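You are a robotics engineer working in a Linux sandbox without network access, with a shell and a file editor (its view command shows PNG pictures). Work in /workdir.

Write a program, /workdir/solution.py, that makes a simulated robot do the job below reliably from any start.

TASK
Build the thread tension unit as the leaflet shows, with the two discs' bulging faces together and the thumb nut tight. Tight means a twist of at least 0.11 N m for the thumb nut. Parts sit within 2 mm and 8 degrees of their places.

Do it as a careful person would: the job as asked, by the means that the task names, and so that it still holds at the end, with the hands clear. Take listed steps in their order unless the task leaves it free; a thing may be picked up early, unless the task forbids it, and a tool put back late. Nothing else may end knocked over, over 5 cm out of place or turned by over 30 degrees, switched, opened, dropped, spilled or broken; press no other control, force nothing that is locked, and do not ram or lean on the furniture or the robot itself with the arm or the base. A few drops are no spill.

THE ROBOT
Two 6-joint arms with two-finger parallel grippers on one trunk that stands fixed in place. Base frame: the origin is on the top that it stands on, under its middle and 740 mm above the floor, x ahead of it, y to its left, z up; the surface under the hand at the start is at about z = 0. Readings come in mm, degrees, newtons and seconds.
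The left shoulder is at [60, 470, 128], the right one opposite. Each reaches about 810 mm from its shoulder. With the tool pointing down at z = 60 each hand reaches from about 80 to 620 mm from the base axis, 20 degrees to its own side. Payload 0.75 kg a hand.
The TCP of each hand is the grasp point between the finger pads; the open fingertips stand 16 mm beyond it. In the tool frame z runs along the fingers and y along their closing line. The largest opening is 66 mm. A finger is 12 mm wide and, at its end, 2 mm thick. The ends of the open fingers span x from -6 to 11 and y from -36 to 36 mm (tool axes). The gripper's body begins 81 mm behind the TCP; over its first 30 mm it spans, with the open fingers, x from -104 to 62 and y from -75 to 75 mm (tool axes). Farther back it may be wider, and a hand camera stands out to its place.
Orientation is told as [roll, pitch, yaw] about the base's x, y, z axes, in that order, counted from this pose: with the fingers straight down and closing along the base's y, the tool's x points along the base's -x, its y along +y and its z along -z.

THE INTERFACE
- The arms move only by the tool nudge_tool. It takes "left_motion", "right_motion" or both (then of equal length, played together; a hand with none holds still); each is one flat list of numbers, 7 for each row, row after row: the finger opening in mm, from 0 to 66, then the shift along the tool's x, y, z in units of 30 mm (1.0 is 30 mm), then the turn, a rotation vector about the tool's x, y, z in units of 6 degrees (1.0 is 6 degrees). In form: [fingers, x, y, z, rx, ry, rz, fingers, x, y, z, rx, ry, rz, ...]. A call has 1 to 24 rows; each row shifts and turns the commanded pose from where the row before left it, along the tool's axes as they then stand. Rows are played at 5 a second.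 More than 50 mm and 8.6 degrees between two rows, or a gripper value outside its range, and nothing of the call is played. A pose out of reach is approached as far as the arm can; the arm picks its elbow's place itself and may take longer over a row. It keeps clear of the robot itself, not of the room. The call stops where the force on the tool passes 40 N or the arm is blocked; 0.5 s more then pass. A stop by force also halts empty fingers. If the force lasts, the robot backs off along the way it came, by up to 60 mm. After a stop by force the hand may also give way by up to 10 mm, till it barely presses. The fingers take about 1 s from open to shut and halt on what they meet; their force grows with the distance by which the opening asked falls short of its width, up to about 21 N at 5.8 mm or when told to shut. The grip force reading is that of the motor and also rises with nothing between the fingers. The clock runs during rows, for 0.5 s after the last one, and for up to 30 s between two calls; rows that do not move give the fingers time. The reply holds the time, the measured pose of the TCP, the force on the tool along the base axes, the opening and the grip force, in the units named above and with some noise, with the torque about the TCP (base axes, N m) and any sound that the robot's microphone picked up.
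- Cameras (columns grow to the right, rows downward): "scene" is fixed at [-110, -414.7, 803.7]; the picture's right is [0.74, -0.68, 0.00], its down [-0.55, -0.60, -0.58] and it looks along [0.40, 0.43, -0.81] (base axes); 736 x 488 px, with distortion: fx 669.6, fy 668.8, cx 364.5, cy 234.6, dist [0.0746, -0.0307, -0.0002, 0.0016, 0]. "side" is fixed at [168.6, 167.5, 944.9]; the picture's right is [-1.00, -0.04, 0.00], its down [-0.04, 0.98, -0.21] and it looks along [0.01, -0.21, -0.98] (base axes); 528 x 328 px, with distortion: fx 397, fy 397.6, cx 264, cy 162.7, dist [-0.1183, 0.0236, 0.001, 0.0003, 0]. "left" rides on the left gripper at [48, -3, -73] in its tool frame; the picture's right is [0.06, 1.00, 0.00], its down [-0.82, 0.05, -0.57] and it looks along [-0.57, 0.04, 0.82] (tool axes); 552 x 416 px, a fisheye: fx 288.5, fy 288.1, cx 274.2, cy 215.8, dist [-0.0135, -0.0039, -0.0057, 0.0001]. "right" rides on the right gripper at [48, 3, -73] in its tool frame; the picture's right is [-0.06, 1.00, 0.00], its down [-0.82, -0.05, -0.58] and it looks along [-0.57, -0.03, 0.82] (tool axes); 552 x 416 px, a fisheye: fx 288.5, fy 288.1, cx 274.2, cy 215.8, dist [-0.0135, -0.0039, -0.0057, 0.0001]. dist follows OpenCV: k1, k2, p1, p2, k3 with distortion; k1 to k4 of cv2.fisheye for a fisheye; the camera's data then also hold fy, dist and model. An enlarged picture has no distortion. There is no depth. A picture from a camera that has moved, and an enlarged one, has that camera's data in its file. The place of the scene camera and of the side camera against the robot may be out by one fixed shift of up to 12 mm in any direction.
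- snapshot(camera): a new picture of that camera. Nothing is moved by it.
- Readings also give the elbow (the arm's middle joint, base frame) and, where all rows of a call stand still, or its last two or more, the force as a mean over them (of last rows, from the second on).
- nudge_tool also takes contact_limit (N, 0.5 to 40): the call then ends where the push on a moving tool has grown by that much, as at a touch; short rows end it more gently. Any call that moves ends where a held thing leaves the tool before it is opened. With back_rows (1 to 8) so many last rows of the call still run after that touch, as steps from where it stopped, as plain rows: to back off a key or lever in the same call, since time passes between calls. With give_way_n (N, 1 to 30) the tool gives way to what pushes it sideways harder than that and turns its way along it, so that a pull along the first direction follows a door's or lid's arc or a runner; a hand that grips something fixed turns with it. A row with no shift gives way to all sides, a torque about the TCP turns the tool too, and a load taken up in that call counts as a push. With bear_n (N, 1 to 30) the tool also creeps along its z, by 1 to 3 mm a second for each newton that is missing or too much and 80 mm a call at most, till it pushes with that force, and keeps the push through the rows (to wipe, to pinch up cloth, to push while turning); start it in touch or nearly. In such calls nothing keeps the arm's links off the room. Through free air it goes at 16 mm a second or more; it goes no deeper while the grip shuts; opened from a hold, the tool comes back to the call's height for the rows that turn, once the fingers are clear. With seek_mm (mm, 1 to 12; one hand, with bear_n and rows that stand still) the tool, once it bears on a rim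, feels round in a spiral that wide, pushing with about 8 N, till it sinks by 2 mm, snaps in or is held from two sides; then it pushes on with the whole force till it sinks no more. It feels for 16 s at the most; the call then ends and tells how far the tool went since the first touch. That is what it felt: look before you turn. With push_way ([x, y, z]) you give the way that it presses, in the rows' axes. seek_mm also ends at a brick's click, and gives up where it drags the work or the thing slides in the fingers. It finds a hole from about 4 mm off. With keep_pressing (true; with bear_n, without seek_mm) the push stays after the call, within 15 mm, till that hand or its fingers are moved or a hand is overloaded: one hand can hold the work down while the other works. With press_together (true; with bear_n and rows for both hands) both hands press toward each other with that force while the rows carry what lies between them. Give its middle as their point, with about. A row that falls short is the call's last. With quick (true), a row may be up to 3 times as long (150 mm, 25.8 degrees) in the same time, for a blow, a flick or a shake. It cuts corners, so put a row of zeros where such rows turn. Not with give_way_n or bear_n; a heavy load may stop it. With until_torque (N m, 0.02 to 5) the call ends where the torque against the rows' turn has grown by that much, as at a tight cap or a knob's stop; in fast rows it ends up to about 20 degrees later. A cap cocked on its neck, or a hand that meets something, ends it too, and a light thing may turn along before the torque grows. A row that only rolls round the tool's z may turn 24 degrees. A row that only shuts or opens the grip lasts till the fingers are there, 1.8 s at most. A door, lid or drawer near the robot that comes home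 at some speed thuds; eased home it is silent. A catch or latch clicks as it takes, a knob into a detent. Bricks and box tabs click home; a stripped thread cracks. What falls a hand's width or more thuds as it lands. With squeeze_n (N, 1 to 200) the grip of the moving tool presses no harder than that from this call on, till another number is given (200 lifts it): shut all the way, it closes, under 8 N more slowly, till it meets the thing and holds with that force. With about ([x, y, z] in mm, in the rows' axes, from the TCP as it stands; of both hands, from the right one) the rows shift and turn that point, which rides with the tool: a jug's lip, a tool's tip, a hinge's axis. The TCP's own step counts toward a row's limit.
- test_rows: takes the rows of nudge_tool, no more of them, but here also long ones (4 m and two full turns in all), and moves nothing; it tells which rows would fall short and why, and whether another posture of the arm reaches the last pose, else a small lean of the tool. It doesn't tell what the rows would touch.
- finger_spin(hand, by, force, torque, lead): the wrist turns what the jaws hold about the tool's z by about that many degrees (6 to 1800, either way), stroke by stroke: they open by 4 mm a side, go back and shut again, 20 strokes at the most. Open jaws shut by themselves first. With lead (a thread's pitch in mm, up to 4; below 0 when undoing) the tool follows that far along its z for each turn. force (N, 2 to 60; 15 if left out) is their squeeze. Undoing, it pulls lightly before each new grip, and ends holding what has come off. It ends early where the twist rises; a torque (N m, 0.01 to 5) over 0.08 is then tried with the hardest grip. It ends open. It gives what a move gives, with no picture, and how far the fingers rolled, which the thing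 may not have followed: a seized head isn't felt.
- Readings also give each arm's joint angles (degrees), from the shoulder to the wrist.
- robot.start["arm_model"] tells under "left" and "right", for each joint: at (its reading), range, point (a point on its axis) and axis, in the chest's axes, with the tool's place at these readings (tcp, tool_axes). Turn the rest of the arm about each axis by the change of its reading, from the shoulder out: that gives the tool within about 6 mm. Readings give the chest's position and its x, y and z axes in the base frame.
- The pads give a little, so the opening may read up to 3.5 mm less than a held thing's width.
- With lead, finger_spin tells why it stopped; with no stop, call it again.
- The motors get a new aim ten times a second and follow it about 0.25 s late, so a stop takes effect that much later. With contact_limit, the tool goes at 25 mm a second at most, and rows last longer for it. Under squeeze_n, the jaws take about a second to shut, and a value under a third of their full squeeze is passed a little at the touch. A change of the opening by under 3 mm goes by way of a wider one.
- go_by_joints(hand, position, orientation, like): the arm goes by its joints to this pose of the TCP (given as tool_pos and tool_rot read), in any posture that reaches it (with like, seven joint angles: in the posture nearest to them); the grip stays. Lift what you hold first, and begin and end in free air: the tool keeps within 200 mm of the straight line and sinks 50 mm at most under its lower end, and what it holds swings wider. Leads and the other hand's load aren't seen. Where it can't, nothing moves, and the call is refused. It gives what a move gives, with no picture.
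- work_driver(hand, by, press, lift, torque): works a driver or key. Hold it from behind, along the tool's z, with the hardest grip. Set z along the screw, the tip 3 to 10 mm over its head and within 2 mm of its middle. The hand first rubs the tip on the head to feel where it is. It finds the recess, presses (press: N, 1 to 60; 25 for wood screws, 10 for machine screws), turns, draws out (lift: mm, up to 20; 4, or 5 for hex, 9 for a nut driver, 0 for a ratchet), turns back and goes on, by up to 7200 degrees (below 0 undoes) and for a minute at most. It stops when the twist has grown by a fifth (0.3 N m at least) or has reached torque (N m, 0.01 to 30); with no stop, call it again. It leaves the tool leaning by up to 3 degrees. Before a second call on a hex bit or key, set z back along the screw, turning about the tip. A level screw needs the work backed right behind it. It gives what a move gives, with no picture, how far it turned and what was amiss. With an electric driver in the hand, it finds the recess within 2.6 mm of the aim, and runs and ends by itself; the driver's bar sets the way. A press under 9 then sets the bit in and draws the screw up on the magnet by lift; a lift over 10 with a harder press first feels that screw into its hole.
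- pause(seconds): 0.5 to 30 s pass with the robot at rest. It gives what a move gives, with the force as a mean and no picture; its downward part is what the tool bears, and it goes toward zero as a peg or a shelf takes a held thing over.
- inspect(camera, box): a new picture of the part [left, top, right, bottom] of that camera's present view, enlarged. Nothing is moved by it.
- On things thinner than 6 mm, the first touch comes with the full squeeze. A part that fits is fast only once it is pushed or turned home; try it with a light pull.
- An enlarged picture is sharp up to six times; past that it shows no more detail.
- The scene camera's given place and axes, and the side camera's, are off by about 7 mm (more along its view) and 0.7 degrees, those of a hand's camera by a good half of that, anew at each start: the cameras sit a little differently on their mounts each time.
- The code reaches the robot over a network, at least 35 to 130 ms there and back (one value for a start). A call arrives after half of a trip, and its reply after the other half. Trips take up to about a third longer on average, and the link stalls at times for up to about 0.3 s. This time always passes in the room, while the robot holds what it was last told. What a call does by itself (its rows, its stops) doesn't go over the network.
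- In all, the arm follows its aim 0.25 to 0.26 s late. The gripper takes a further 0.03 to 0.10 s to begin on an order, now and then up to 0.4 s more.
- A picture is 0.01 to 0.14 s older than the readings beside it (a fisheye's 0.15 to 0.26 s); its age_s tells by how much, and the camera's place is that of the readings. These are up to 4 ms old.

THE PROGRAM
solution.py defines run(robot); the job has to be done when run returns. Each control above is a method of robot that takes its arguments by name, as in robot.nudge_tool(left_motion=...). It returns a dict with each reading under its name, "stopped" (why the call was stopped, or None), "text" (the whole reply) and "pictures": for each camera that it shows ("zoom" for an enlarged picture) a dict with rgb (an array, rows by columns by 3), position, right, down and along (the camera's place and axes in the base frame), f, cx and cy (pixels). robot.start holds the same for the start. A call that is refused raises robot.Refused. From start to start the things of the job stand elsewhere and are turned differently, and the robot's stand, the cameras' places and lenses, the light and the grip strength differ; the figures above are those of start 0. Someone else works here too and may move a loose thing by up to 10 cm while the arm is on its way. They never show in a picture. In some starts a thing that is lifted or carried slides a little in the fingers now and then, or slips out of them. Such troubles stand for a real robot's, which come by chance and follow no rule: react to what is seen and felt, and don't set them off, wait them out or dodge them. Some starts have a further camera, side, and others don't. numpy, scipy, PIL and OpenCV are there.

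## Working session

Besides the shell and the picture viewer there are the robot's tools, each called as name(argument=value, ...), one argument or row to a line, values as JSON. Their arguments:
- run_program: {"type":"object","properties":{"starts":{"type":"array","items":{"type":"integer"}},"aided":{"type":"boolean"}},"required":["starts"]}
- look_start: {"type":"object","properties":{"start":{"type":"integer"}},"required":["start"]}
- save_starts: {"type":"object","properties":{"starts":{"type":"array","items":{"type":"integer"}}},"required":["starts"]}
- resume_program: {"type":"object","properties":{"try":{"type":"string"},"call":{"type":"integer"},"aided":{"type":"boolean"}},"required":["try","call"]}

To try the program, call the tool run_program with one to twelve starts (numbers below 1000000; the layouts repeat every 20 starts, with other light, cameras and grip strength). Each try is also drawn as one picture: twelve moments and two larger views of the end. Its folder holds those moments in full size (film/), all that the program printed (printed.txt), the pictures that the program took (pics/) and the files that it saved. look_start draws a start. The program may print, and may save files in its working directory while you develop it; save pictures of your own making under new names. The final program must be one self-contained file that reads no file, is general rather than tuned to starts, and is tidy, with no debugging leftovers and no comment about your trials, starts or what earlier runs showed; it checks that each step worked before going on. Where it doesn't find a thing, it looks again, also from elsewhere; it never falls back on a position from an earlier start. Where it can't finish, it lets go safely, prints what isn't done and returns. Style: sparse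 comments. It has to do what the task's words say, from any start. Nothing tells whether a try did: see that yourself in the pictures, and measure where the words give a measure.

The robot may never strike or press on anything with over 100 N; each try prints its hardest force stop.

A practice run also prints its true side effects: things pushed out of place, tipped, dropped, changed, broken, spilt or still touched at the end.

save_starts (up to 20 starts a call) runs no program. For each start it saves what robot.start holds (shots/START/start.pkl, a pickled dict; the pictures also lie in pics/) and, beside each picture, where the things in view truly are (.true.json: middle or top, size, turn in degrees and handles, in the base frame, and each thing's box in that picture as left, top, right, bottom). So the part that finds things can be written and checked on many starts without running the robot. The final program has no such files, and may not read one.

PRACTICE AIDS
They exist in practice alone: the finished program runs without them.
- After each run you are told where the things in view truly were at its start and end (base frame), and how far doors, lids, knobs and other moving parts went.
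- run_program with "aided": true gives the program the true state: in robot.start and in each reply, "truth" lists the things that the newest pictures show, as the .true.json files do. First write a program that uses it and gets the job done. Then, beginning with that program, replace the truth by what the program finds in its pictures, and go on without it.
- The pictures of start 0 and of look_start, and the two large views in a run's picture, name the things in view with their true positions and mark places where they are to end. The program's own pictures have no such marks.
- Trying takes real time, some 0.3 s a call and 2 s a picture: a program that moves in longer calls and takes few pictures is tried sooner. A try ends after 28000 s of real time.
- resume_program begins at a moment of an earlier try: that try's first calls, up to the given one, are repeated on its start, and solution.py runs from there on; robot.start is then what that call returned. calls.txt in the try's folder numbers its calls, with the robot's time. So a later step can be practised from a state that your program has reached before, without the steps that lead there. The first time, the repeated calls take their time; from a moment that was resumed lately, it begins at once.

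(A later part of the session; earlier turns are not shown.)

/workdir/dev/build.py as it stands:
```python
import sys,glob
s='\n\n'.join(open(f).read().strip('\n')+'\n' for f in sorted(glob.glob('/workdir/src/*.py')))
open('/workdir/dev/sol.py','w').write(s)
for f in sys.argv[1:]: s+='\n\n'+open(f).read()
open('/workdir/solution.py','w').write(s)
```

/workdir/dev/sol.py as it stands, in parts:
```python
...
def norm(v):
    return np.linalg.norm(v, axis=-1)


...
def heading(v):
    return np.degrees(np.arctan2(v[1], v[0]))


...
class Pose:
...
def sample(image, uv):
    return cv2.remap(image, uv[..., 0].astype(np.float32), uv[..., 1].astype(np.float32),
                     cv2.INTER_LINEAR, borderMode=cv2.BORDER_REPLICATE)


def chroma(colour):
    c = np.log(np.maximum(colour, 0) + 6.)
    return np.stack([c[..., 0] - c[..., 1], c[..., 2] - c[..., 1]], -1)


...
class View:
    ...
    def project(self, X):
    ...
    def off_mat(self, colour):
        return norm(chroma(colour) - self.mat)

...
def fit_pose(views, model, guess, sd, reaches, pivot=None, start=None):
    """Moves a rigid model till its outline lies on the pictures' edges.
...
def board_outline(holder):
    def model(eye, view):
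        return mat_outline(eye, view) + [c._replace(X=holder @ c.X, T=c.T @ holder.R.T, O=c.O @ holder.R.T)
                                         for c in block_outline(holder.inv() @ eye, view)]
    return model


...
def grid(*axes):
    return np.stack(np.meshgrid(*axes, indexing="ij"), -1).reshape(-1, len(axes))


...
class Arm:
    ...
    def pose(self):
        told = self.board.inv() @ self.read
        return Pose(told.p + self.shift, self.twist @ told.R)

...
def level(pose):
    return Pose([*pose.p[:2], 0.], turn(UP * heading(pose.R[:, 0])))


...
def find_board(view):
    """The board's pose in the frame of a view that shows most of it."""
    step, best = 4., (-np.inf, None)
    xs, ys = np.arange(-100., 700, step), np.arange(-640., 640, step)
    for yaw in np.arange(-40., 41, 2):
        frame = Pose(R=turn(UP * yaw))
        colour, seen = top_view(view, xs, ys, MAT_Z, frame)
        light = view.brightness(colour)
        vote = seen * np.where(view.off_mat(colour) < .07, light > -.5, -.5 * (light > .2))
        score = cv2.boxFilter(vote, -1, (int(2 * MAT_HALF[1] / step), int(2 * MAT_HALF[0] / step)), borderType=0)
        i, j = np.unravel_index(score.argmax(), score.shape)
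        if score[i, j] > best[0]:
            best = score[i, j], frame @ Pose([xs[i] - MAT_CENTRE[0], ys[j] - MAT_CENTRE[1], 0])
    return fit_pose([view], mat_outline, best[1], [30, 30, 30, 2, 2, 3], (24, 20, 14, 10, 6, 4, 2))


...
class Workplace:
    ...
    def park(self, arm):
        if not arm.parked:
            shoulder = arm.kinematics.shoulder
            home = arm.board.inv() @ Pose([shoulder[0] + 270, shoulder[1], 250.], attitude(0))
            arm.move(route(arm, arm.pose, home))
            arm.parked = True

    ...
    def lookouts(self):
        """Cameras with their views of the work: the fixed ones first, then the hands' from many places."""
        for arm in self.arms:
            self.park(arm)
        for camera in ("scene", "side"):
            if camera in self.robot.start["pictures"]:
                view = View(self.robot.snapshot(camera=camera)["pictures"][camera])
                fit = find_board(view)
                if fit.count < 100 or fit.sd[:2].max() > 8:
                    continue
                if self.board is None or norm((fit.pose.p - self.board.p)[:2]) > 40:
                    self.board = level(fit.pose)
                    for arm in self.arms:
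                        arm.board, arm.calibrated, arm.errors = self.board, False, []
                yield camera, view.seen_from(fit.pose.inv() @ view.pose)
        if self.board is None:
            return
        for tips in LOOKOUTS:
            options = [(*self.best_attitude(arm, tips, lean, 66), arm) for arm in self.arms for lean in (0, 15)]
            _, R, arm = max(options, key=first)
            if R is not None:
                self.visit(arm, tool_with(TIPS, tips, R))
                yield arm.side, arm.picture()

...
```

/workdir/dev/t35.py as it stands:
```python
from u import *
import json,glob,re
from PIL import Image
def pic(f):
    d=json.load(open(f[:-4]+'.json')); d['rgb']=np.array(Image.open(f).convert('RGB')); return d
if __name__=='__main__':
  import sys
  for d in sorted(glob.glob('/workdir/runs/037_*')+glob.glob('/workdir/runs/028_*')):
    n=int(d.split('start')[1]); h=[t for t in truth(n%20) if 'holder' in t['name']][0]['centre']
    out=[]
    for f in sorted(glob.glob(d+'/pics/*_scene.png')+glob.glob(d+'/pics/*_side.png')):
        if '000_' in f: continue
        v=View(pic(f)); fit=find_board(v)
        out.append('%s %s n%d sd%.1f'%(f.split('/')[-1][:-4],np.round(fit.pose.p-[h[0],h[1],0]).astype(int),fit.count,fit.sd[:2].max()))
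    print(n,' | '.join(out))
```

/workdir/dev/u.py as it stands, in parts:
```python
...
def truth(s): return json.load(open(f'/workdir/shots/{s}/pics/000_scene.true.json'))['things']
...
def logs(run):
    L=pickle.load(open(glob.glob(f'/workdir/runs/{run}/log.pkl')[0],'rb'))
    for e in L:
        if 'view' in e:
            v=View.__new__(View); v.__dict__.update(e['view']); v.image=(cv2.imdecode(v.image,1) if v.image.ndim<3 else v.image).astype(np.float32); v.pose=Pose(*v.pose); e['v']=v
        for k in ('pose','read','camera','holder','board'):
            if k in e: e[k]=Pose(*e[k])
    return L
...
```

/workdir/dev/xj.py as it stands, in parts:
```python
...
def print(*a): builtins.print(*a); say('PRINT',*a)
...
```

View /workdir/v/a.png

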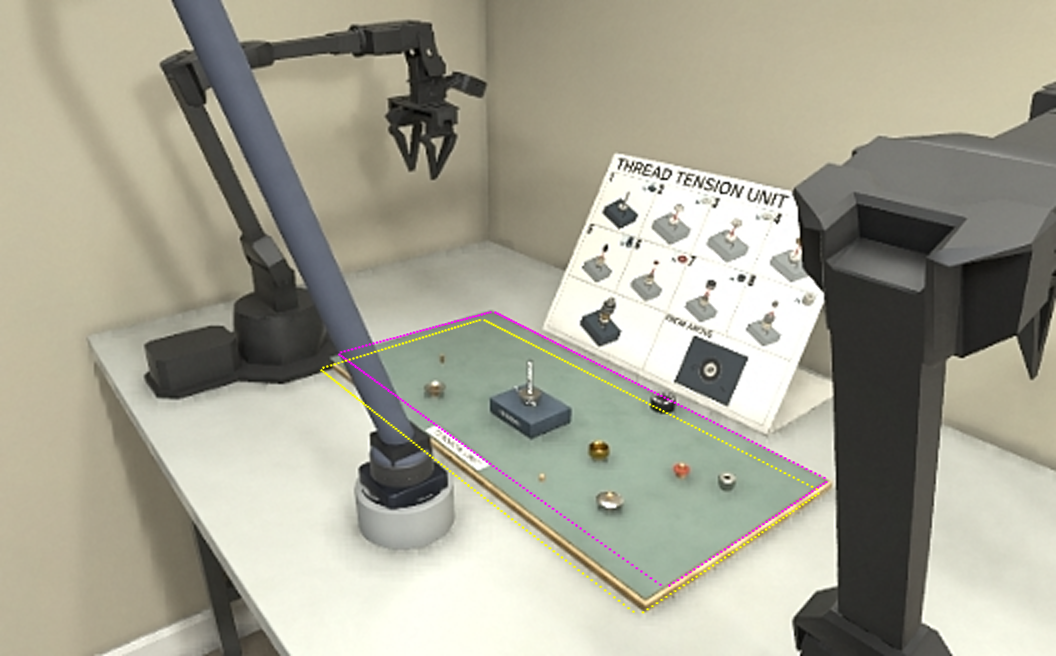

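```bash
cd /workdir && cat > dev/ed.py <<'E'
def sub(f,a,b):
    f='/workdir/src/'+f; s=open(f).read(); assert s.count(a)==1,(f,a,s.count(a)); open(f,'w').write(s.replace(a,b))
E
cd dev && python3 - <<'E'
from ed import sub
sub('50_search.py','''    return fit_pose([view], mat_outline, best[1], [30, 30, 30, 2, 2, 3], (24, 20, 14, 10, 6, 4, 2))
''','''    doubt, reaches = [30, 30, 30, 2, 2, 3], (24, 20, 14, 10, 6, 4, 2)
    guesses = [best[1] @ Pose(shift) for shift in grid([0., -25., 25.], [0., -25., 25.], [0.])]
    return max((fit_pose([view], mat_outline, guess, doubt, reaches) for guess in guesses), key=lambda fit: fit.count)
''')
sub('60_job.py','''            self.park(arm)
        for camera in ("scene", "side"):''','''            self.park(arm)
        placed = False
        for camera in ("scene", "side"):''')
sub('60_job.py','''                if self.board is None or norm((fit.pose.p - self.board.p)[:2]) > 40:
                    self.board = level(fit.pose)
                    for arm in self.arms:
                        arm.board, arm.calibrated, arm.errors = self.board, False, []
''','''                if not placed and (self.board is None or norm((fit.pose.p - self.board.p)[:2]) > 40):
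                    self.board = level(fit.pose)
                    for arm in self.arms:
                        arm.board, arm.calibrated, arm.errors = self.board, False, []
                placed = True
''')
E
cat sol.py; cd .. && python3 dev/build.py; cd dev; cat > t37.py <<'E'
from t35 import *
from multiprocessing import Pool
def one(a):
    f,n=a; h=[t for t in truth(n%20) if 'holder' in t['name']][0]['centre']
    v=View(pic(f)); fit=find_board(v)
    return '%s %s %s n%d sd%.1f sh%.2f'%(f.split('/')[-3][-8:],f.split('/')[-1][:-4],np.round(fit.pose.p-[h[0],h[1],0]).astype(int),fit.count,fit.sd[:2].max(),fit.share),fit.count,norm((fit.pose.p-[h[0],h[1],0])[:2]),fit.sd[:2].max()
if __name__=='__main__':
    A=[]
    for d in sorted(glob.glob('/workdir/runs/0[23]*')):
        try: n=int(d.split('start')[1].split('_')[0])
        except: continue
        if int(d.split('/')[-1][:3]) not in (20,22,24,25,28,37): continue
        A+=[(f,n) for f in sorted(glob.glob(d+'/pics/*_scene.png'))[1:2]+sorted(glob.glob(d+'/pics/*_side.png'))[:2]]
    R=Pool(8).map(one,A); print(len(R))
    for r in R:
        if r[1]<150 or r[2]>24 or r[3]>5: print(r[0])
E
nproc; time python3 t37.py
```

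```text
"""Builds the thread tension unit.

Places are in the board frame (mm): origin on the table under the stud, axes along the board.
The hand cameras measure where the hands truly are in that frame.
"""
import copy
from collections import namedtuple

import cv2
import numpy as np
from scipy.ndimage import gaussian_filter1d

EX, EY, UP = np.eye(3)
TOOL_DOWN = np.diag([-1., 1., -1.])

MAT_Z, MAT_CENTRE, MAT_HALF, BOARD_HALF = 11., np.array([25., 0.]), (146., 316.), (150., 320.)
BLOCK_HALF, BLOCK_Z, BLOCK_BEVEL = (32., 42.), (12., 33.), 1.3
FLANGE_R, FLANGE_Z, STUD_R, STUD_TOP = 14., 46., 3., 90.
TIPS = np.array([3.7, 0., 16.])


class Trouble(Exception):
    """A step did not work."""


def first(items):
    return items[0]


def norm(v):
    return np.linalg.norm(v, axis=-1)


def unit(v):
    return v / (norm(v)[..., None] + 1e-12)


def ramp(x, low, high):
    return np.clip((x - low) / (high - low), 0, 1)


def turn(degrees):
    return cv2.Rodrigues(np.radians(np.asarray(degrees, float)))[0]


def turn_of(R):
    w = np.array([R[2, 1] - R[1, 2], R[0, 2] - R[2, 0], R[1, 0] - R[0, 1]]) / 2
    return unit(w) * np.degrees(np.arctan2(norm(w), (np.trace(R) - 1) / 2))


def turn_between(a, b):
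    w = np.cross(a, b)
    return turn(unit(w) * np.degrees(np.arctan2(norm(w), a @ b)))


def heading(v):
    return np.degrees(np.arctan2(v[1], v[0]))


def wrapped(degrees):
    return (degrees + 180) % 360 - 180


def tilt_of(axis):
    return np.degrees(np.arccos(np.clip(axis[2], -1, 1)))


def orthonormal(M):
    U, _, Vt = np.linalg.svd(M)
    return U @ Vt


def attitude(yaw, lean=0., roll=0.):
    """Fingers down, the camera looking towards yaw; lean swings the fingers that way."""
    return turn(UP * yaw) @ turn(-EY * lean) @ turn(EX * roll) @ TOOL_DOWN


class Pose:
    def __init__(self, p=(0, 0, 0), R=np.eye(3)):
        self.p, self.R = np.array(p, float), R

    def __matmul__(self, other):
        if isinstance(other, Pose):
            return Pose(self @ other.p, self.R @ other.R)
        return other @ self.R.T + self.p

    def inv(self):
        return Pose(-self.R.T @ self.p, self.R.T)

    def moved(self, shift):
        return Pose(self.p + shift, self.R)


# ---------------------------------------------------------------- pictures

def sample(image, uv):
    return cv2.remap(image, uv[..., 0].astype(np.float32), uv[..., 1].astype(np.float32),
                     cv2.INTER_LINEAR, borderMode=cv2.BORDER_REPLICATE)


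def chroma(colour):
    c = np.log(np.maximum(colour, 0) + 6.)
    return np.stack([c[..., 0] - c[..., 1], c[..., 2] - c[..., 1]], -1)


def greenest(image):
    """The chroma and the brightness of the mat."""
    px = cv2.GaussianBlur(image, (0, 0), 2)[::4, ::4].reshape(-1, 3)
    px = px[(px[:, 1] > 45) & (px.max(1) < 245)]
    if len(px) < 50:
        return np.zeros(2), 100.
    c = chroma(px)
    green = -c.mean(1) - .25 * np.abs(c[:, 0] - c[:, 1])
    mode = np.median(c[green >= np.percentile(green, 92)], 0)
    for _ in range(5):
        near = norm(c - mode)
        near = near <= max(.05, near.min())
        mode = np.median(c[near], 0)
    return mode, np.median(px[near].mean(1))


class View:
    def __init__(self, picture, whole=None):
        self.image = np.asarray(picture["rgb"], np.float32)
        self.size = np.array(self.image.shape[1::-1])
        axes = np.array([picture[k] for k in ("right", "down", "along")], float).T
        self.pose = Pose(picture["position"], orthonormal(axes))
        self.f = np.array([picture["f"], picture.get("fy", picture["f"])], float)
        self.c = np.array([picture["cx"], picture["cy"]], float)
        self.lens, self.k = picture.get("model"), picture.get("dist")
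        self.mat, self.level = greenest(self.image) if whole is None else (whole.mat, whole.level)

    def seen_from(self, pose):
        other = copy.copy(self)
        other.pose = pose
        return other

    def project(self, X):
        P, k = (X - self.pose.p) @ self.pose.R, self.k
        if self.lens == "fisheye":
            r = norm(P[..., :2]) + 1e-9
            t = np.arctan2(r, P[..., 2])
            s = np.minimum(t, 1.25) ** 2
            xy = P[..., :2] * (t * (1 + s * (k[0] + s * (k[1] + s * (k[2] + s * k[3])))) / r)[..., None]
        else:
            xy = P[..., :2] / np.maximum(P[..., 2:], 1.)
            if self.lens is not None:
                x, y = xy[..., 0], xy[..., 1]
                s = np.minimum(x * x + y * y, 1.5)
                g = 1 + s * (k[0] + s * (k[1] + s * k[4]))
                xy = np.stack([x * g + 2 * k[2] * x * y + k[3] * (s + 2 * x * x),
                               y * g + k[2] * (s + 2 * y * y) + 2 * k[3] * x * y], -1)
        return xy * self.f + self.c

    def rays(self, uv):
        uv = np.asarray(uv, float).reshape(-1, 1, 2)
        K = np.array([[self.f[0], 0, self.c[0]], [0, self.f[1], self.c[1]], [0, 0, 1]])
        if self.lens is None:
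            xy = (uv - self.c) / self.f
        else:
            undistort = cv2.fisheye.undistortPoints if self.lens == "fisheye" else cv2.undistortPoints
            xy = undistort(uv, K, np.array(self.k, float))
        return unit(np.c_[xy[:, 0], np.ones(len(xy))] @ self.pose.R.T)

    def on_plane(self, uv, z):
        d = self.rays(uv)
        return self.pose.p + d * ((z - self.pose.p[2]) / np.minimum(d[:, 2], -.02))[:, None]

    def shows(self, uv, margin=4):
        inside = np.all((uv > margin) & (uv < self.size - 1 - margin), -1)
        if self.lens == "fisheye":
            inside &= norm(uv - self.c) < self.f[0] * .93
        return inside

    def off_mat(self, colour):
        return norm(chroma(colour) - self.mat)

    def brightness(self, colour):
        return np.log((colour.mean(-1) + 6) / (self.level + 6))


# ---------------------------------------------------------------- fitting outlines to edges

# Points of a model's outline with their tangents and outward directions, and how to find their edge.
Curve = namedtuple("Curve", "X T O finder weight", defaults=(1.,))
Fit = namedtuple("Fit", "pose share count sd")


def line(a, b, n, outward, finder, weight=1.):
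    a, b = np.asarray(a, float), np.asarray(b, float)
    X = a + (b - a) * ((np.arange(n) + .5) / n)[:, None]
    return Curve(X, np.tile(unit(b - a), (n, 1)), np.tile(outward, (n, 1)), finder, weight)


def circle(r, z, n, finder, weight=1., eye=EX, span=(0., 180.)):
    """Those of a circle's n points that lie within span (degrees) of the side that faces the eye."""
    a = (np.arange(n) + .5) * 360 / n - 180
    a = np.radians(heading(eye) + a[(np.abs(a) >= span[0]) & (np.abs(a) <= span[1])])
    O = np.c_[np.cos(a), np.sin(a), np.zeros(len(a))]
    return Curve(O * r + UP * z, np.cross(UP, O), O, finder, weight)


def profiles(image, uv, n, reach, width):
    s = np.arange(-reach, reach + .01, .5)
    P = uv[:, None] + n[:, None] * s[None, :, None]
    t = np.c_[-n[:, 1], n[:, 0]][:, None]
    return s, sum(sample(image, P + k * t) for k in range(-width, width + 1)) / (2 * width + 1)


def edge(test=None, innermost=False):
    """A finder of the strongest near edge, or the first from inside, whose two sides pass the test."""
    def finder(view, uv, n, reach):
        s, colours = profiles(view.image, uv, n, reach + 4, 2)
        G = 2 * norm(gaussian_filter1d(colours, 2, axis=1, order=1))
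        s, a, b, c = s[8:-8], G[:, 7:-9], G[:, 8:-8], G[:, 9:-7]
        score = np.sqrt(b) * ((b > a) & (b >= c) & (b > 1.5)) * np.exp(-.5 * (s / (.6 * reach)) ** 2)
        if innermost:
            clear = (score > 0) & (b > .22 * b.max(1, keepdims=True) + 1)
            score = score * (clear & (clear.cumsum(1) == 1))
        if test is not None:
            smooth = gaussian_filter1d(colours, 1.5, axis=1)
            score = score * test(view, smooth[:, 2:-14], smooth[:, 14:-2])
        i, k = np.arange(len(uv)), score.argmax(1)
        a, b, c = a[i, k], b[i, k], c[i, k]
        return s[k] + .25 * (a - c) / np.minimum(a - 2 * b + c, -1e-6), score[i, k] > 0
    return finder


def leaves_mat(view, inner, outer):
    d = view.off_mat(inner)
    return (d < .1) & (view.off_mat(outer) > d + .04) & (outer[..., 0] > inner[..., 0] + 8) & (inner[..., 1] > 40)


def leaves_block(view, inner, outer):
    c = chroma(inner) - view.mat
    return (view.off_mat(outer) < .09) & (c[..., 1] > .12) & (c[..., 1] - c[..., 0] > .03)


def leaves_finger(view, inner, outer):
    return (outer.sum(-1) > 1.5 * inner.sum(-1)) & (inner.max(-1) < 100)


def block_top_edge(view, uv, n, reach):
    """Finds where the mat's colour sets in, whatever the shading of the block's bevel."""
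    if reach > 10:
        return edge(leaves_block)(view, uv, n, reach)
    s, colours = profiles(view.image, uv, n, reach + 6, 3)
    ok = leaves_block(view, colours[:, :6].mean(1), colours[:, -6:].mean(1))
    if ok.sum() < 3:
        return np.zeros(len(uv)), np.zeros(len(uv), bool)
    light = (colours / 255) ** 2.2
    block, mat = unit(np.median(unit(light[ok, :6].mean(1)), 0)), np.median(light[ok, -6:].mean(1), 0)
    G = gaussian_filter1d(light @ (mat - block * (block @ mat)), 2.4, axis=1, order=1)
    i, k = np.arange(len(uv)), G[:, 12:-12].argmax(1) + 12
    a, b, c = G[i, k - 1], G[i, k], G[i, k + 1]
    return s[k] + .25 * (a - c) / np.minimum(a - 2 * b + c, -1e-12), ok & (b >= a) & (b >= c)


def outline_in(view, curve):
    uv = view.project(curve.X)
    t = unit(view.project(curve.X + .05 * curve.T) - uv)
    n = np.c_[t[:, 1], -t[:, 0]]
    side = ((view.project(curve.X + .05 * curve.O) - uv) * n).sum(1)
    return uv, n * np.where(side < 0, -1, 1)[:, None]


def match_edges(view, curves, reach):
    """For the outline's points in view: the points, their edges' pixels, normals and weights (0: none)."""
    found = [(np.zeros((0, 3)), np.zeros((0, 2)), np.zeros((0, 2)), np.zeros(0))]
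    for curve in curves:
        uv, n = outline_in(view, curve)
        seen = view.shows(uv)
        if seen.any():
            uv, n = uv[seen], n[seen]
            off, ok = curve.finder(view, uv, n, reach)
            found.append((curve.X[seen], uv + n * off[:, None], n, ok * curve.weight))
    return [np.concatenate(column) for column in zip(*found)]


def fit_pose(views, model, guess, sd, reaches, pivot=None, start=None):
    """Moves a rigid model till its outline lies on the pictures' edges.

    model(eye, view) gives its curves. sd is the guess's doubt: mm, and degrees about the pivot.
    reaches are the distances (pixels) over which edges are sought, round by round.
    """
    pivot = guess.p if pivot is None else pivot
    prior = np.diag(1 / np.asarray(sd, float) ** 2)

    def placed(x):
        R = turn(x[3:])
        return Pose(pivot + x[:3] + R @ (guess.p - pivot), R @ guess.R)

    def misfit(x):
        back = placed(x).inv()
        return np.concatenate([((v.seen_from(back @ v.pose).project(X) - U) * N).sum(1)
                               for v, (X, U, N, _) in zip(views, matches)])

    x = np.zeros(6)
    if start is not None:
        x[3:] = turn_of(start.R @ guess.R.T)
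        x[:3] = start.p - placed(x).p
    for reach in reaches:
        local = [v.seen_from(placed(x).inv() @ v.pose) for v in views]
        matches = [match_edges(v, model(v.pose.p, v), reach) for v in local]
        weight = np.concatenate([m[3] for m in matches])
        r = misfit(x)
        J = np.stack([misfit(x + .01 * e) - r for e in np.eye(6)], 1) / .01
        for scale in np.maximum(reach * np.array([.5, .3, .2, .15, .15]), .45):
            # Neighbouring points share their errors, so each counts for little.
            w = .15 * weight / (scale ** 2 + r ** 2) / (1 + (r / (3 * scale)) ** 2)
            H = J.T @ (J * w[:, None]) + prior
            step = -np.linalg.solve(H, J.T @ (w * r) + prior @ x)
            x, r = x + step, r + J @ step
    good = (weight > 0) & (np.abs(r) < 1.)
    return Fit(placed(x), good.sum() / max(len(r), 1), good.sum(), np.sqrt(np.diag(np.linalg.inv(H))))


def mat_outline(eye, view):
    curves = []
    for O, T, across, along in ((EX, EY, *MAT_HALF), (EY, EX, *MAT_HALF[::-1])):
        for sign in (1, -1):
            mid, half = np.r_[MAT_CENTRE, MAT_Z] + sign * O * across, along - 3
            curves.append(line(mid - T * half, mid + T * half, int(half / 3), sign * O, edge(leaves_mat), .6))
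    return curves


def block_outline(eye, view):
    curves, b = [], BLOCK_BEVEL
    for k, sign in ((0, 1), (0, -1), (1, 1), (1, -1)):
        O, T = sign * np.eye(3)[k], np.eye(3)[1 - k]
        beyond = (eye @ O - BLOCK_HALF[k]) / (eye[2] - MAT_Z)
        mid = O * (BLOCK_HALF[k] - b) + UP * (BLOCK_Z[0] + b if beyond > 0 else BLOCK_Z[1] - b)
        n = unit(np.cross(T, mid - eye))
        n, half = n * np.sign(n @ O), BLOCK_HALF[1 - k] - 3
        finder, weight = (block_top_edge, 1.) if beyond < .02 else (edge(leaves_block), .3)
        count = int(half * (.4 if view.lens else 1))
        curves.append(line(mid + b * n - T * half, mid + b * n + T * half, count, n, finder, weight))
    return curves


def holder_outline(eye, view):
    sides = [turn(UP * (heading(eye) + way)) @ EX for way in (90, -90)]
    stud = [line(O * STUD_R + UP * 60, O * STUD_R + UP * (STUD_TOP - 1), 16, O, edge(), .2) for O in sides]
    return block_outline(eye, view) + stud + [circle(FLANGE_R, FLANGE_Z, 48, edge(), .2, eye, (60, 165))]


def board_outline(holder):
    def model(eye, view):
        return mat_outline(eye, view) + [c._replace(X=holder @ c.X, T=c.T @ holder.R.T, O=c.O @ holder.R.T)
                                         for c in block_outline(holder.inv() @ eye, view)]
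    return model


def finger_outline(opening):
    """The fingers' ends, from the middle between the tips."""
    curves = []
    for s in (1, -1):
        near, far = np.array([5., s * opening / 2, 0]), np.array([-5., s * opening / 2, 0])
        curves += [line(near - EX, far + EX, 12, -s * EY, edge(leaves_finger)),
                   line(far + [-.5, s * .14, -1.3], far + [-6., s * 1.7, -16], 16, -s * EY, edge(leaves_finger)),
                   line(near + [.4, s * 3.3, -2], near + [2.7, s * 8.9, -14], 16, s * EY + UP, edge(leaves_finger))]
    return curves


def best_shift(view, curves, shifts, contrast, gap=2.):
    """The shift of an outline at which the colours on its two sides differ most as they should."""
    uv, n = (np.concatenate(a) for a in zip(*(outline_in(view, c) for c in curves)))
    at = view.project(np.concatenate([c.X for c in curves]) + shifts[:, None])
    score = contrast(view, sample(view.image, at - gap * n), sample(view.image, at + gap * n))
    return shifts[(score * view.shows(at)).sum(1).argmax()]


def grid(*axes):
    return np.stack(np.meshgrid(*axes, indexing="ij"), -1).reshape(-1, len(axes))


def find_fingertips(view, opening):
    """The middle between the fingertips, for a view that is posed in the tool's frame."""
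    curves, span = finger_outline(opening), np.arange(-12., 12.1, .8)
    shifts = TIPS + grid(span, span, np.arange(-12., 12.1, 1.5)) @ view.pose.R.T
< truncated lines 381-1315 >
...se, lean in ways:
                    R = attitude(yaw + 90 - 90 * sense, lean)
                    last = np.clip(lean + sense * tilt, *LEANS) if lean or tilt < 65 else 0
                    score = self.rate(arm, tool_with(PADS, turning_tips(part, place, R), R), opening_for(part), part)
                    options.append((score + .3 * abs(last - lean), arm, R, last, abs(last - lean)))
        score, *grip = max(options, key=first)
        return grip if score > -np.inf else [None] * 4

    def stand_up(self, part):
        """Grips a lying part with the hand leaning one way and sets it down leaning the other.

        A part that is upside down takes two such turns. Where there is no room, it is only laid in a better place.
        """
        arm, R, last_lean, _ = self.turning_grip(part, self.places[part])
        if arm is None:
            raise Trouble("no hand can get at the lying " + part.name)
        view = self.hover(arm, part, R)
        fit = fit_part(view, part, self.places[part], 12, 2., 5.)
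        if fit.share < .4:
            raise Trouble("the %s is not where it was seen" % part.name)
        self.settle(arm, view, part, fit)
        self.grasp(arm, part, turning_tips(part, self.places[part], R), R)
        self.set_down(part, last_lean)

    def free_place(self, part, lean):
        """A place on the mat and an attitude of the hand that leave the held part well set for what comes next."""
        arm, options = self.carrier, []
        for x, y in grid(np.arange(-80., 121, 40), np.arange(-240., 241, 40)):
            spot = np.array([x, y, MAT_Z])
            others = [norm(spot - place.p) for place in self.places.values()]
            if min(gap_to_holder(spot, self.holder), *norm(spot[:2] - PEGS), *others) > 45:
                for roll in range(-150, 151, 30):
                    R = attitude(arm.bearing(spot) + roll, lean)
                    score = self.rate(arm, tool_with(TIPS, spot + UP * 5, R), opening_for(part))
                    options.append((score - abs(roll) / 25 - norm(spot - arm.pose.p) / 100, spot, R))
        options = [option[1:] for option in sorted(options, key=first, reverse=True) if option[0] > -np.inf]
        for spot, R in options[:150]:
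            place = resting(part, spot, R @ self.held.R)
            if self.turning_grip(part, place)[3] if lies(place) else self.plan(part, spot + UP * part.grip)[2]:
                return spot, R
        if not options:
            raise Trouble("there is no free place for the " + part.name)
        return options[0]

    def set_down(self, part, lean):
        arm = self.carrier
        spot, R = self.free_place(part, lean)
        self.visit(arm, tool_with(middle_of(part, self.held), spot + UP * (radius_of(part) + 20), R))
        self.see_held(arm.close_up(), part, 4)
        arm.slide(arm.pose.moved(-UP * (underside(part, arm.pose @ self.held) - MAT_Z + 4)), step=2.)
        place = arm.pose @ self.held
        foot = np.r_[middle_of(part, place)[:2], MAT_Z]
        self.places[part] = resting(part, foot, place.R)
        self.let_go(opening_for(part), 40)
        self.sightings[part] = Sighting(1., part, foot, arm.close_up())

    def let_go(self, opening, rise):
        arm, self.carrier = self.carrier, None
        arm.set_fingers(opening)
        arm.rise(rise)

    # ------------------------------------------------------------ on to the stud

    def see_held(self, view, part, search):
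        self.check_grip(part)
        arm = self.carrier
        guess = arm.pose @ self.held
        fit, doubt = fit_part(view, part, guess, search, 1.5), 2.
        if fit.share < self.held_share - (.1 if search > 2 else .17):
            other = fit_tilted(view, part, guess, arm.pose)
            # A small tilt may only seem to fit better, most of all with the spring's uneven outline.
            tilted = tilt_of(guess.R.T @ other.pose.R[:, 2]) > (14 if part is SPRING else 70 / radius_of(part))
            if other.share > fit.share + (.07 if tilted else .15) and (tilted or part is not SPRING or fit.share < .5):
                fit, doubt = other, 5.
        if fit.share < .4:
            raise Trouble("the %s is not seen in the fingers" % part.name)
        self.held, self.held_share = arm.pose.inv() @ weighed(view, part, fit, guess.p[2], doubt), fit.share

    def see_holder(self, arm, views, doubt, reaches):
        if not self.sight_holder(arm, views, doubt, reaches):
            raise Trouble("the holder is not where it was seen")

    def off_stud(self):
        return self.carrier.pose @ self.held.p - self.stud_tip()

    def stud_tip(self):
        """Where to aim. Depth is what the camera judges worst, so after a miss that is varied."""
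        ahead = turn(UP * self.carrier.bearing(self.holder.p)) @ EX
        return self.holder.p + UP * STUD_TOP + ahead * (0, 1.2, -1.2)[self.misses % 3]

    def over_stud(self, height, roll):
        """The pose of the tool that holds the part upright over the stud's tip."""
        R = attitude(self.carrier.bearing(self.holder.p) + roll)
        axis = R @ self.held.R[:, 2]
        R = turn_between(axis, UP) @ R if tilt_of(axis) > 3 else R
        return tool_with(self.held.p, self.stud_tip() + UP * height, R)

    def align(self, part, roll):
        arm = self.carrier
        self.visit(arm, self.over_stud(14, roll))
        wide, near = arm.lens.seen_from(arm.pose @ arm.camera), arm.close_up()
        self.see_held(near, part, 4)
        self.see_holder(arm, [wide, near], 5., (30, 20, 12, 6, 4, 2))
        for attempt in range(30):
            miss, allowed = arm.land(self.over_stud(2.8, roll), learn=.7 if attempt < 3 else .35), .55 + .03 * attempt
            if norm(miss[:2]) < allowed + .2:
                near = arm.close_up()
                self.see_held(near, part, 1.5)
                if not self.sight_holder(arm, [near], 1., (8, 5, 3, 2)):
                    self.see_holder(arm, [arm.picture(), near], 2., (12, 6, 4, 2))
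                if norm(self.off_stud()[:2]) < allowed:
                    return
        raise Trouble("the %s could not be lined up with the stud" % part.name)

    def put_over(self, part, depth):
        arm = self.carrier
        for _ in range(3):
            arm.dip(self.off_stud()[2] + depth)
            self.see_held(arm.close_up(), part, 3)
            if norm(self.off_stud()[:2]) > (3.8 if part is SPRING else 2.5):
                break
            if self.off_stud()[2] < 1.5 - depth:
                return
        self.misses += 1
        raise Trouble("the %s did not go over the stud" % part.name)

    def thread(self, part):
        arm = self.carrier
        self.align(part, 0)
        self.put_over(part, 14 if part is DIAL else 6)
        R = self.over_stud(0, 0).R
        tips = TIPS + grid([-5., 5.], [-radius_of(part) - 6, radius_of(part) + 6], [0.])
        low = max(part.seat + .8, part.ledge + 1.5 - ((tips - self.held.p) @ R[2]).min())
        arm.slide(tool_with(self.held.p, self.holder.p + UP * low, R))
        self.let_go(opening_for(part), max(15., STUD_TOP + 12 - (arm.pose @ TIPS)[2]))
        self.on_stud = True
        for roll in (70, -20, None):
            if self.is_seated(arm, part):
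                return
            if roll is not None:
                arm = self.look_again(part, roll)
        raise Trouble("the %s is not seated on the stud" % part.name)

    def look_again(self, part, roll):
        """Brings an upright hand over the stud. A spring may stand on the cup's rim, so it is centred on the way."""
        def pose_for(arm, z):
            return tool_with(PADS, self.holder.p + UP * z, attitude(arm.bearing(self.holder.p) + roll))

        arm = max(self.arms, key=lambda a: a.spare_reach(pose_for(a, TRAVEL_Z)))
        above = pose_for(arm, STUD_TOP + 10)
        self.visit(arm, above, 40)
        if self.sight_holder(arm, [arm.close_up()], 3., (20, 12, 6, 4, 2)) and part is SPRING:
            arm.land(pose_for(arm, part.ledge + 5))
            arm.set_fingers(2 * radius_of(part) - 2)
            arm.set_fingers(40)
            arm.slide(above, step=12.)
        return arm

    def is_seated(self, arm, part):
        view = arm.close_up()
        self.sight_holder(arm, [view], 2., (12, 6, 4, 2))
        seat = self.holder.moved(UP * part.seat)
        view = view.seen_from(seat.inv() @ arm.pose @ arm.camera)
        if part is SPRING:
            def blue(*heights):
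                X = np.vstack([circle(6, z, 36, None, 1., view.pose.p, (30, 70)).X for z in heights])
                return blueness(view, sample(view.image, view.project(X)[None])).mean()
            return blue(*np.arange(11, 16, .5)) > .3 and blue(*np.arange(28, 33, .5)) < .58
        fit = fit_part(view, part, Pose(), 2.5, 1.)
        return fit.share > .58 and norm(fit.pose.p[:2]) < 3 and abs(fit.pose.p[2]) < 3.5

    # ------------------------------------------------------------ the thumb nut

    def see_nut(self, arm, nut):
        view = arm.close_up()
        fit = fit_part(view, NUT, Pose(nut), 6, 1.)
        if fit.share < .35 or not NUT.seat - 4 < fit.pose.p[2] < STUD_TOP + 2:
            raise Trouble("the thumb nut is not on the stud")
        nut = weighed(view, NUT, fit, nut[2], 2.5).p
        self.holder.p[:2] = nut[:2]
        return nut

    def regrip(self, arm, nut, pads):
        """Sets the open fingers round the nut, unless they are there already."""
        R, tips = attitude(heading(-arm.pose.R[:, 0])), nut + UP * 5.5
        for attempt in range(10):
            miss = arm.pose @ pads - tips
            if norm(miss[:2]) < .7 + .06 * attempt and abs(miss[2]) < 1.3:
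                return
            arm.land(tool_with(pads, tips, R), 40, learn=.5)

    def spin(self, arm, wait):
        """A long stroke about the wrist's axis; tells whether the nut turned freely."""
        arm.aim = arm.aim.moved(-UP * .5)
        free = arm.roll(arm.wrist + SWING, 0, wait, until_torque=.08)
        arm.roll(arm.wrist - SWING, 32, 2)
        return free

    def wrench(self, arm, twist):
        """A short stroke with the nut in the middle of the pads; tells whether the nut took the twist."""
        arm.roll(4, 32, 0)
        arm.play([], 0, rest=6)
        centre = PADS * (1, 1, 0)
        stroke = [arm.aim @ Pose(centre - turn(UP * a) @ centre, turn(UP * a)) for a in range(3, 37, 3)]
        taken = not arm.play(stroke, rest=0, until_torque=twist) and "torque" in arm.stopped
        arm.roll(arm.wrist - SWING, 32, 2)
        return taken

    def screw_on(self):
        """Runs the nut down and tightens it step by step; gives the twist that it took."""
        arm = self.carrier
        if arm is None:
            arm = self.look_again(NUT, SWING)
            nut = self.see_nut(arm, self.holder.p + UP * (NUT.seat + 3))
        else:
            self.align(NUT, SWING)
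            arm.dip(self.off_stud()[2] + 5)
            nut, self.carrier, self.on_stud = self.holder.p + UP * (STUD_TOP - 4), None, True
            self.spin(arm, 0)
        firm, taken, slips = False, [0.], 0
        for _ in range(40):
            nut = self.see_nut(arm, nut)
            if firm and nut[2] < NUT.seat + 2:
                self.regrip(arm, nut, PADS)
                twist = TWISTS[len(taken) - 1]
                if self.wrench(arm, twist):
                    taken.append(twist)
                else:
                    firm, slips = len(taken) > 1, slips + 1
                patience = 1 if taken[-1] > 1.25 * TIGHT else 5 if taken[-1] > TIGHT else 10
                if len(taken) > len(TWISTS) or slips > patience:
                    break
            else:
                self.regrip(arm, nut, AXLE)
                firm = not self.spin(arm, 4)
                nut = nut - UP * .7 * (not firm)
        arm.rise(30)
        return taken[-1]

    # ------------------------------------------------------------ all of it

    def mount(self, part):
        if self.carrier is None and part not in self.places:
            self.survey([part] if self.sightings else self.loose)
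        if part in self.places and not (self.on_stud and self.sightings[part].score < .6):
            self.pick(part)
        elif self.carrier is None and not self.on_stud:
            self.refuted = []
            raise Trouble("the %s is not to be seen" % part.name)
        if part is NUT:
            self.twist = self.screw_on()
        elif self.on_stud:
            print("The %s went over the stud and lies nowhere else, but its seat is not clear to see." % part.name)
        else:
            self.thread(part)

    def recover(self, part):
        """Draws the hands back, keeping a part that is still held, and forgets what may have moved."""
        if self.carrier is not None and not self.grips(part):
            self.carrier = None
        for arm in self.arms:
            arm.lag = np.clip(arm.lag, -1.5, 1.5)
            if not arm.parked:
                if arm is not self.carrier:
                    arm.set_fingers(max(arm.opening, opening_for(part)))
                arm.rise(raised(arm.pose).p[2] - arm.pose.p[2])
        self.places.pop(part, None)
        if self.carrier is not None:
            self.survey([])

    def build(self):
        for part in PARTS:
            self.misses, self.on_stud = 0, False
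            for attempt in range(ATTEMPTS):
                try:
                    if attempt:
                        self.recover(part)
                    self.mount(part)
                    break
                except self.mishaps as mishap:
                    if attempt == ATTEMPTS - 1:
                        raise
                    print("Once more, as %s." % mishap)
            self.loose.remove(part)
            self.places.pop(part, None)

    def leave(self):
        if self.carrier is not None and self.grips(self.loose[0]):
            self.set_down(self.loose[0], lean_of(self.carrier.pose))
        for arm in self.arms:
            if not arm.parked:
                arm.set_fingers(max(arm.opening, 40))
                self.park(arm)


def run(robot):
    job = Job(robot)
    for step in (job.build, job.leave):
        try:
            step()
        except job.mishaps as mishap:
            print("Stopped, as %s." % mishap)
    if job.loose:
        print("Not done: %s." % ", ".join("fitting the " + part.name for part in job.loose))
    elif job.twist < TIGHT:
        print("Not done: all parts are on, but the thumb nut is not tight.")
    else:
        print("The unit is built, and the thumb nut took a twist of %.3f N m." % job.twist)
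2
134
_start40 004_scene [-4 -3  7] n201 sd6.2 sh0.78
_start48 004_scene [-5 14  8] n209 sd5.4 sh0.74
start111 004_scene [ 3 19 16] n209 sd7.0 sh0.71
start112 000_side [41 14 -1] n199 sd3.5 sh0.66
start112 020_side [41 14 -1] n201 sd3.4 sh0.67
start114 004_scene [-12   3 -10] n197 sd6.0 sh0.71
start115 004_scene [-3 -1  8] n197 sd6.2 sh0.74
real	0m53.004s
user	1m38.306s
sys	0m6.052s
```

```bash
cd /workdir/dev && cat > t36.py <<'E'
from t35 import *
v=View(pic('/workdir/runs/037_start112/pics/020_side.png'))
for g in ([220,70,0],[235,75,0],[245,80,0]):
  for reaches in ((24, 20, 14, 10, 6, 4, 2),(10,6,4,2),(6,4,2)):
    f=fit_pose([v],mat_outline,Pose(g),[30, 30, 30, 2, 2, 3],reaches); print(g,reaches[0],f.pose.p,f.count,f.sd[:3])
f=fit_pose([v],mat_outline,Pose([235,75,0]),[30, 30, 30, 2, 2, 3],(6,4,2))
for p in ([-100,-250,11],[-115,-250,11],[-121,-250,11],[-124,-250,11],[0,-250,11],[100,200,11]):
    c=sample(v.image,v.project(f.pose@np.array([p],float))[None])[0,0]; print(p,c,v.off_mat(c))
E
python3 t36.py
```

```text
[220, 70, 0] 24 [226.69  66.81  14.29] 191 [3.05 2.58 2.69]
[220, 70, 0] 10 [226.69  66.81  14.29] 191 [3.05 2.58 2.69]
[220, 70, 0] 6 [226.77  66.84  14.27] 186 [3.35 2.66 2.72]
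[235, 75, 0] 24 [260.57  83.5   -0.94] 200 [3.43 2.79 2.95]
[235, 75, 0] 10 [226.83  66.93  14.16] 208 [2.87 2.51 2.6 ]
[235, 75, 0] 6 [226.91  66.99  14.1 ] 192 [3.03 2.58 2.68]
[245, 80, 0] 24 [260.82  83.69  -1.16] 200 [3.43 2.79 2.94]
[245, 80, 0] 10 [227.08  67.13  13.95] 191 [3.06 2.58 2.69]
[245, 80, 0] 6 [226.99  67.07  14.02] 205 [2.92 2.54 2.66]
[-100, -250, 11] [157.1 175.1 157.1] 0.0073571126
[-115, -250, 11] [150.93 146.8  113.11] 0.19242465
[-121, -250, 11] [164.32 138.54  92.55] 0.38424578
[-124, -250, 11] [106.88  89.14  55.69] 0.4256957
[0, -250, 11] [161.06 180.69 162.27] 0.008264135
[100, 200, 11] [141.   156.03 139.  ] 0.010396172
```

```bash
cd /workdir/dev && python3 - <<'E'
from ed import sub
sub('50_search.py','''    doubt, reaches = [30, 30, 30, 2, 2, 3], (24, 20, 14, 10, 6, 4, 2)
    guesses = [best[1] @ Pose(shift) for shift in grid([0., -25., 25.], [0., -25., 25.], [0.])]
    return max((fit_pose([view], mat_outline, guess, doubt, reaches) for guess in guesses), key=lambda fit: fit.count)
''','''    return fit_pose([view], mat_outline, best[1], [30, 30, 30, 2, 2, 3], (24, 20, 14, 10, 6, 4, 2))
''')
sub('10_views.py','''    d = view.off_mat(inner)
    return (d < .1) & (view.off_mat(outer) > d + .04) & (outer[..., 0] > inner[..., 0] + 8) & (inner[..., 1] > 40)
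''','''    d, tint = view.off_mat(inner), chroma(outer) - view.mat
    wood = (tint[..., 0] > .12) & (tint[..., 1] < -.08) & (outer[..., 0] > .7 * inner[..., 0])
    return (d < .1) & (norm(tint) > d + .04) & (wood | (outer[..., 0] > inner[..., 0] + 8)) & (inner[..., 1] > 40)
''')
E
cd .. && python3 dev/build.py && cd dev && python3 t37.py; cat > t38.py <<'E'
from u import *
import sol
from multiprocessing import Pool
new=sol.leaves_mat
def old(view, inner, outer):
    d = view.off_mat(inner)
    return (d < .1) & (view.off_mat(outer) > d + .04) & (outer[..., 0] > inner[..., 0] + 8) & (inner[..., 1] > 40)
def one(run):
    out=[]
    for e in logs(run):
        if e.get('kind')!='wide': continue
        r=[]
        for f in (old,new):
            sol.leaves_mat=f
            r.append(fit_pose([e['v']],board_outline(e['holder']),Pose(),np.repeat((6,1.5),3),(36,22,12,6,4,2),e['pose'].p))
        out.append([r[0].count,r[1].count,norm(r[0].pose@e['pose'].p-r[1].pose@e['pose'].p),r[0].sd[:3].max(),r[1].sd[:3].max()])
    return np.array(out)
if __name__=='__main__':
    for run in sorted(glob.glob('/workdir/runs/037*')):
        a=one(run.split('/')[-1]); print(run[-3:],a.mean(0),'max shift %.1f'%a[:,2].max(),a[a[:,2].argmax()])
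E
python3 t38.py
```

```text
134
_start40 004_scene [-4 -3  7] n210 sd6.1 sh0.81
_start48 004_scene [-5 13  8] n217 sd5.4 sh0.77
start111 004_scene [ 3 19 16] n213 sd7.0 sh0.72
start114 004_scene [-13   5  -8] n221 sd5.7 sh0.80
start115 004_scene [-3  0  8] n209 sd6.1 sh0.78
110 [108.12 108.62   0.     1.67   1.67] max shift 0.0 [133.   138.     0.03   0.43   0.43]
111 [94.79 94.84  0.    2.24  2.24] max shift 0.0 [114.   115.     0.05   0.51   0.48]
112 [90.04 90.68  0.08  2.91  2.89] max shift 1.8 [101.   104.     1.77   3.7    3.24]
113 [108.75 108.88   0.03   1.88   1.88] max shift 0.4 [125.   128.     0.38   2.05   1.92]
114 [110.61 112.28   0.18   1.5    1.49] max shift 2.2 [ 95.   101.     2.25   1.43   1.19]
115 [108.   108.44   0.04   1.81   1.81] max shift 0.2 [82.   81.    0.24  5.94  5.94]
116 [107.71 107.76   0.     1.68   1.68] max shift 0.0 [184.   184.     0.     0.92   0.92]
120 [96.18 96.65  0.    1.74  1.74] max shift 0.0 [107.   113.     0.02   0.46   0.4 ]
125 [102.88 104.06   0.14   1.72   1.7 ] max shift 2.1 [86.   86.    2.1   0.9   0.93]
127 [100.26 100.79   0.02   2.19   2.18] max shift 0.1 [156.   156.     0.14   1.13   1.12]
```

```bash
cd /workdir; n=$(grep -n "PRINT Once" runs/037_start125/trace.txt | head -1 | cut -d: -f1); sed -n "$((n-20)),$((n+22))p" runs/037_start125/trace.txt | grep -v "holder True" | cut -c1-140; echo; n=$(grep -n "PRINT Once" runs/037_start111/trace.txt | head -1 | cut -d: -f1); sed -n "$((n-10)),$((n+12))p" runs/037_start111/trace.txt | cut -c1-150
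```

```text
    fit#60 recognise 0.69 at [133.2   91.     9.32] d [-0.11 -1.12 -1.68] tilt 0.1
  > grasp call 144 t 217
    land [-0.11 -0.72  0.67]
    slide miss [-0.71  1.39 -3.3 ] op 31.1
  > thread call 147 t 224
  > align call 147 t 224
    land [ 1.72  0.24 -2.29]
    sight 0.56 n128 shift [-18.24 -20.04  -0.25] [-1.1  -2.19  2.76] sd [0.35 0.36 0.39 0.1  0.14 0.13]
    fit#62 align 0.67 at [  2.14  -0.23 104.52] d [-0.1  -0.25  2.72] tilt 0.8
    fit#62 align 0.78 at [  2.27  -0.31 104.69] d [-0.01  0.08 -0.03] tilt 3.9
    held [-0.25 -0.04  3.85] axis [-0.   -0.01] true None holder [] off [ 2.22 -0.37 14.21]
    land [-0.46 -0.74  0.87]
    land [-0.07  0.16  0.17]
    fit#63 align 0.73 at [-0.1   0.19 93.24] d [-0.04  0.11  0.27] tilt 0.8
    held [-0.15 -0.03  3.61] axis [-0.   -0.02] true None holder [] off [-0.1   0.18  3.2 ]
    dip 17.3 tips [ 1.18  2.71 85.9 ]
    fit#64 thread 0.69 at [ 1.21  2.69 82.34] d [0.03 0.05 0.04] tilt 2.0
    held [-0.12  0.02  3.57] axis [-0.   -0.02] true None holder [] off [ 1.21  2.69 -7.67]
PRINT Once more, as the dial did not go over the stud.
  > recover call 155 t 236
    slide miss [-0.71  1.09 -2.2 ] op 31.1
  > survey call 156 t 238
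   found [ 0.42 -0.48] {'upper disc': ([-59.0, 126.0, 19.0], 0.79), 'lower disc': ([-50.0, -195.0, 19.0], 0.73), 'dial': ([134.0, 92.0, 11.0
== dial t 242.1 call 159 at [0. 0. 0.]
  > thread call 159 t 242
  > align call 159 t 242
    land [-0.3   0.27  2.14]
    sight 0.50 n114 shift [-18.3  -20.6   -0.27] [-1.13 -2.21  2.82] sd [0.36 1.58 0.42 0.14 0.15 0.15]
    fit#67 align 0.68 at [  0.44  -1.42 106.08] d [-0.03  0.07 -0.08] tilt 1.6
    held [-0.03  0.01  3.64] axis [-0.   -0.02] true None holder [] off [-0.03 -0.31 16.09]
    land [-0.35  0.81 -0.39]
    land [ 1.54  1.33 -0.89]
    land [-0.94 -0.79  1.71]
    land [-0.84 -0.59 -1.39]
    land [-0.04 -0.28 -0.79]
    fit#68 align 0.58 at [ 0.32 -0.85 92.73] d [-0.15  0.53  0.72] tilt 1.5
    held [0.47 0.09 3.  ] axis [-0.   -0.02] true None holder [] off [-0.13  0.21  2.64]
    dip 16.8 tips [-0.07  0.98 78.01]
    fit#69 thread 0.67 at [-0.08  1.29 74.65] d [ 0.14 -0.26 -0.38] tilt 2.5

    land [-0.59 -0.93  0.89]
    slide miss [-0.51  1.5  -0.3 ] op 16.8
  > screw_on call 205 t 310
  > align call 205 t 310
    land [-2.5   0.16  0.73]
    sight 0.40 n92 shift [ 4.19 18.77  1.65] [-1.27  2.39  2.96] sd [0.41 1.69 0.44 0.15 0.16 0.17]
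    fit#89 align 0.62 at [ -1.43   0.53 107.32] d [ 0.75 -0.71  2.74] tilt 0.7
    fit#89 align 0.76 at [ -1.62  -0.46 108.19] d [ 0.08  0.32 -0.35] tilt 2.3
    held [-3.9   0.15  4.31] axis [-0.01  0.  ] true None holder [] off [-1.16  1.39 15.74]
    holder False [  2.49 -10.92] 0.2 z 1.65 [-1.27  2.39  2.96]
PRINT Once more, as the holder is not where it was seen.
  > recover call 208 t 315
    slide miss [-0.1   0.3  -1.47] op 16.8
  > survey call 209 t 318
   found [ 1.57 -5.33] {'lower disc': ([-52.0, -197.0, 19.0], 1.0), 'upper disc': ([-61.0, 124.0, 19.0], 0.99), 'dial': ([77.0, -118.0, 11.0], 1.0), '
== thumb nut t 321.3 call 212 at [0. 0. 0.]
  > screw_on call 212 t 321
  > align call 212 t 321
    land [ 1.15 -0.13  0.06]
    sight 0.39 n90 shift [ 3.29 18.56  1.3 ] [-1.29  2.14  3.  ] sd [0.39 1.68 0.44 0.14 0.16 0.17]
    fit#92 align 0.63 at [  0.61  -0.3  105.33] d [-0.28 -0.89  1.85] tilt 0.9
    held [-3.57  0.11  3.53] axis [-0.02 -0.  ] true None holder [] off [ 0.8   0.26 14.27]
    holder True [ 1.42 -0.7 ] 0.3 z 0.41 [-1.28  2.14  3.  ]
```

```bash
cd /workdir/dev && cat > t39.py <<'E'
from u import *
# nut: turn from engagement to the end, modulo 360, relative to the holder
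import re
Y={110:(98,-135,0),111:(13,106,1),113:(-93,91,0),114:(64,49,0),115:(64,180,0),116:(74,166,0),120:(36,131,0),125:(-156,-84,0),127:(63,-156,0)}
for n,(y0,y1,h) in Y.items():
    L=[e for e in pickle.load(open(f'/workdir/runs/037_start{n}/log.pkl','rb')) if e.get('part')=='thumb nut' and e.get('kind')=='near']
    T=open(f'/workdir/runs/037_start{n}/trace.txt').read()
    yaw=lambda e: heading(-e['pose'][1][:,0])
    rec=[e for e in L if e['step']=='hover']; sd=[e for e in L if e['step']=='set_down']; al=[e for e in L if e['step']=='align']
    y=y0-yaw(rec[-1])+yaw(al[-1])
    if sd: y+=yaw(sd[-1])-yaw(rec[0])
    print(n,len(rec),len(sd),'angle %.0f'%((y-y1+h+100)%360-100),re.findall(r'wrench (\S+) (\w)',T))
E
python3 t39.py
```

```text
110 1 0 angle 12 [('0.1', 'T'), ('0.115', 'T'), ('0.13', 'T'), ('0.14', 'T'), ('0.15', 'T'), ('0.15', 'T'), ('0.16', 'T')]
111 2 2 angle 19 [('0.1', 'T'), ('0.115', 'T'), ('0.13', 'T'), ('0.14', 'T'), ('0.15', 'T'), ('0.15', 'T'), ('0.16', 'F'), ('0.16', 'F')]
113 1 0 angle 36 [('0.1', 'T'), ('0.115', 'F'), ('0.115', 'T'), ('0.13', 'F'), ('0.13', 'F'), ('0.13', 'T'), ('0.14', 'T')]
114 2 2 angle 19 [('0.1', 'T'), ('0.115', 'T'), ('0.13', 'F'), ('0.13', 'F'), ('0.13', 'F'), ('0.13', 'F'), ('0.13', 'F'), ('0.13', 'F')]
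115 1 0 angle 16 [('0.1', 'T'), ('0.115', 'T'), ('0.13', 'T'), ('0.14', 'T'), ('0.15', 'T'), ('0.15', 'T'), ('0.16', 'T')]
116 2 0 angle 19 [('0.1', 'T'), ('0.115', 'T'), ('0.13', 'T'), ('0.14', 'T'), ('0.15', 'T'), ('0.15', 'T'), ('0.16', 'F'), ('0.16', 'T')]
120 1 0 angle 18 [('0.1', 'T'), ('0.115', 'T'), ('0.13', 'T'), ('0.14', 'T'), ('0.15', 'F'), ('0.15', 'F')]
125 1 0 angle 16 [('0.1', 'T'), ('0.115', 'T'), ('0.13', 'T'), ('0.14', 'F'), ('0.14', 'F'), ('0.14', 'F'), ('0.14', 'T')]
127 1 0 angle 17 [('0.1', 'T'), ('0.115', 'T'), ('0.13', 'T'), ('0.14', 'T'), ('0.15', 'T'), ('0.15', 'T'), ('0.16', 'T')]
```

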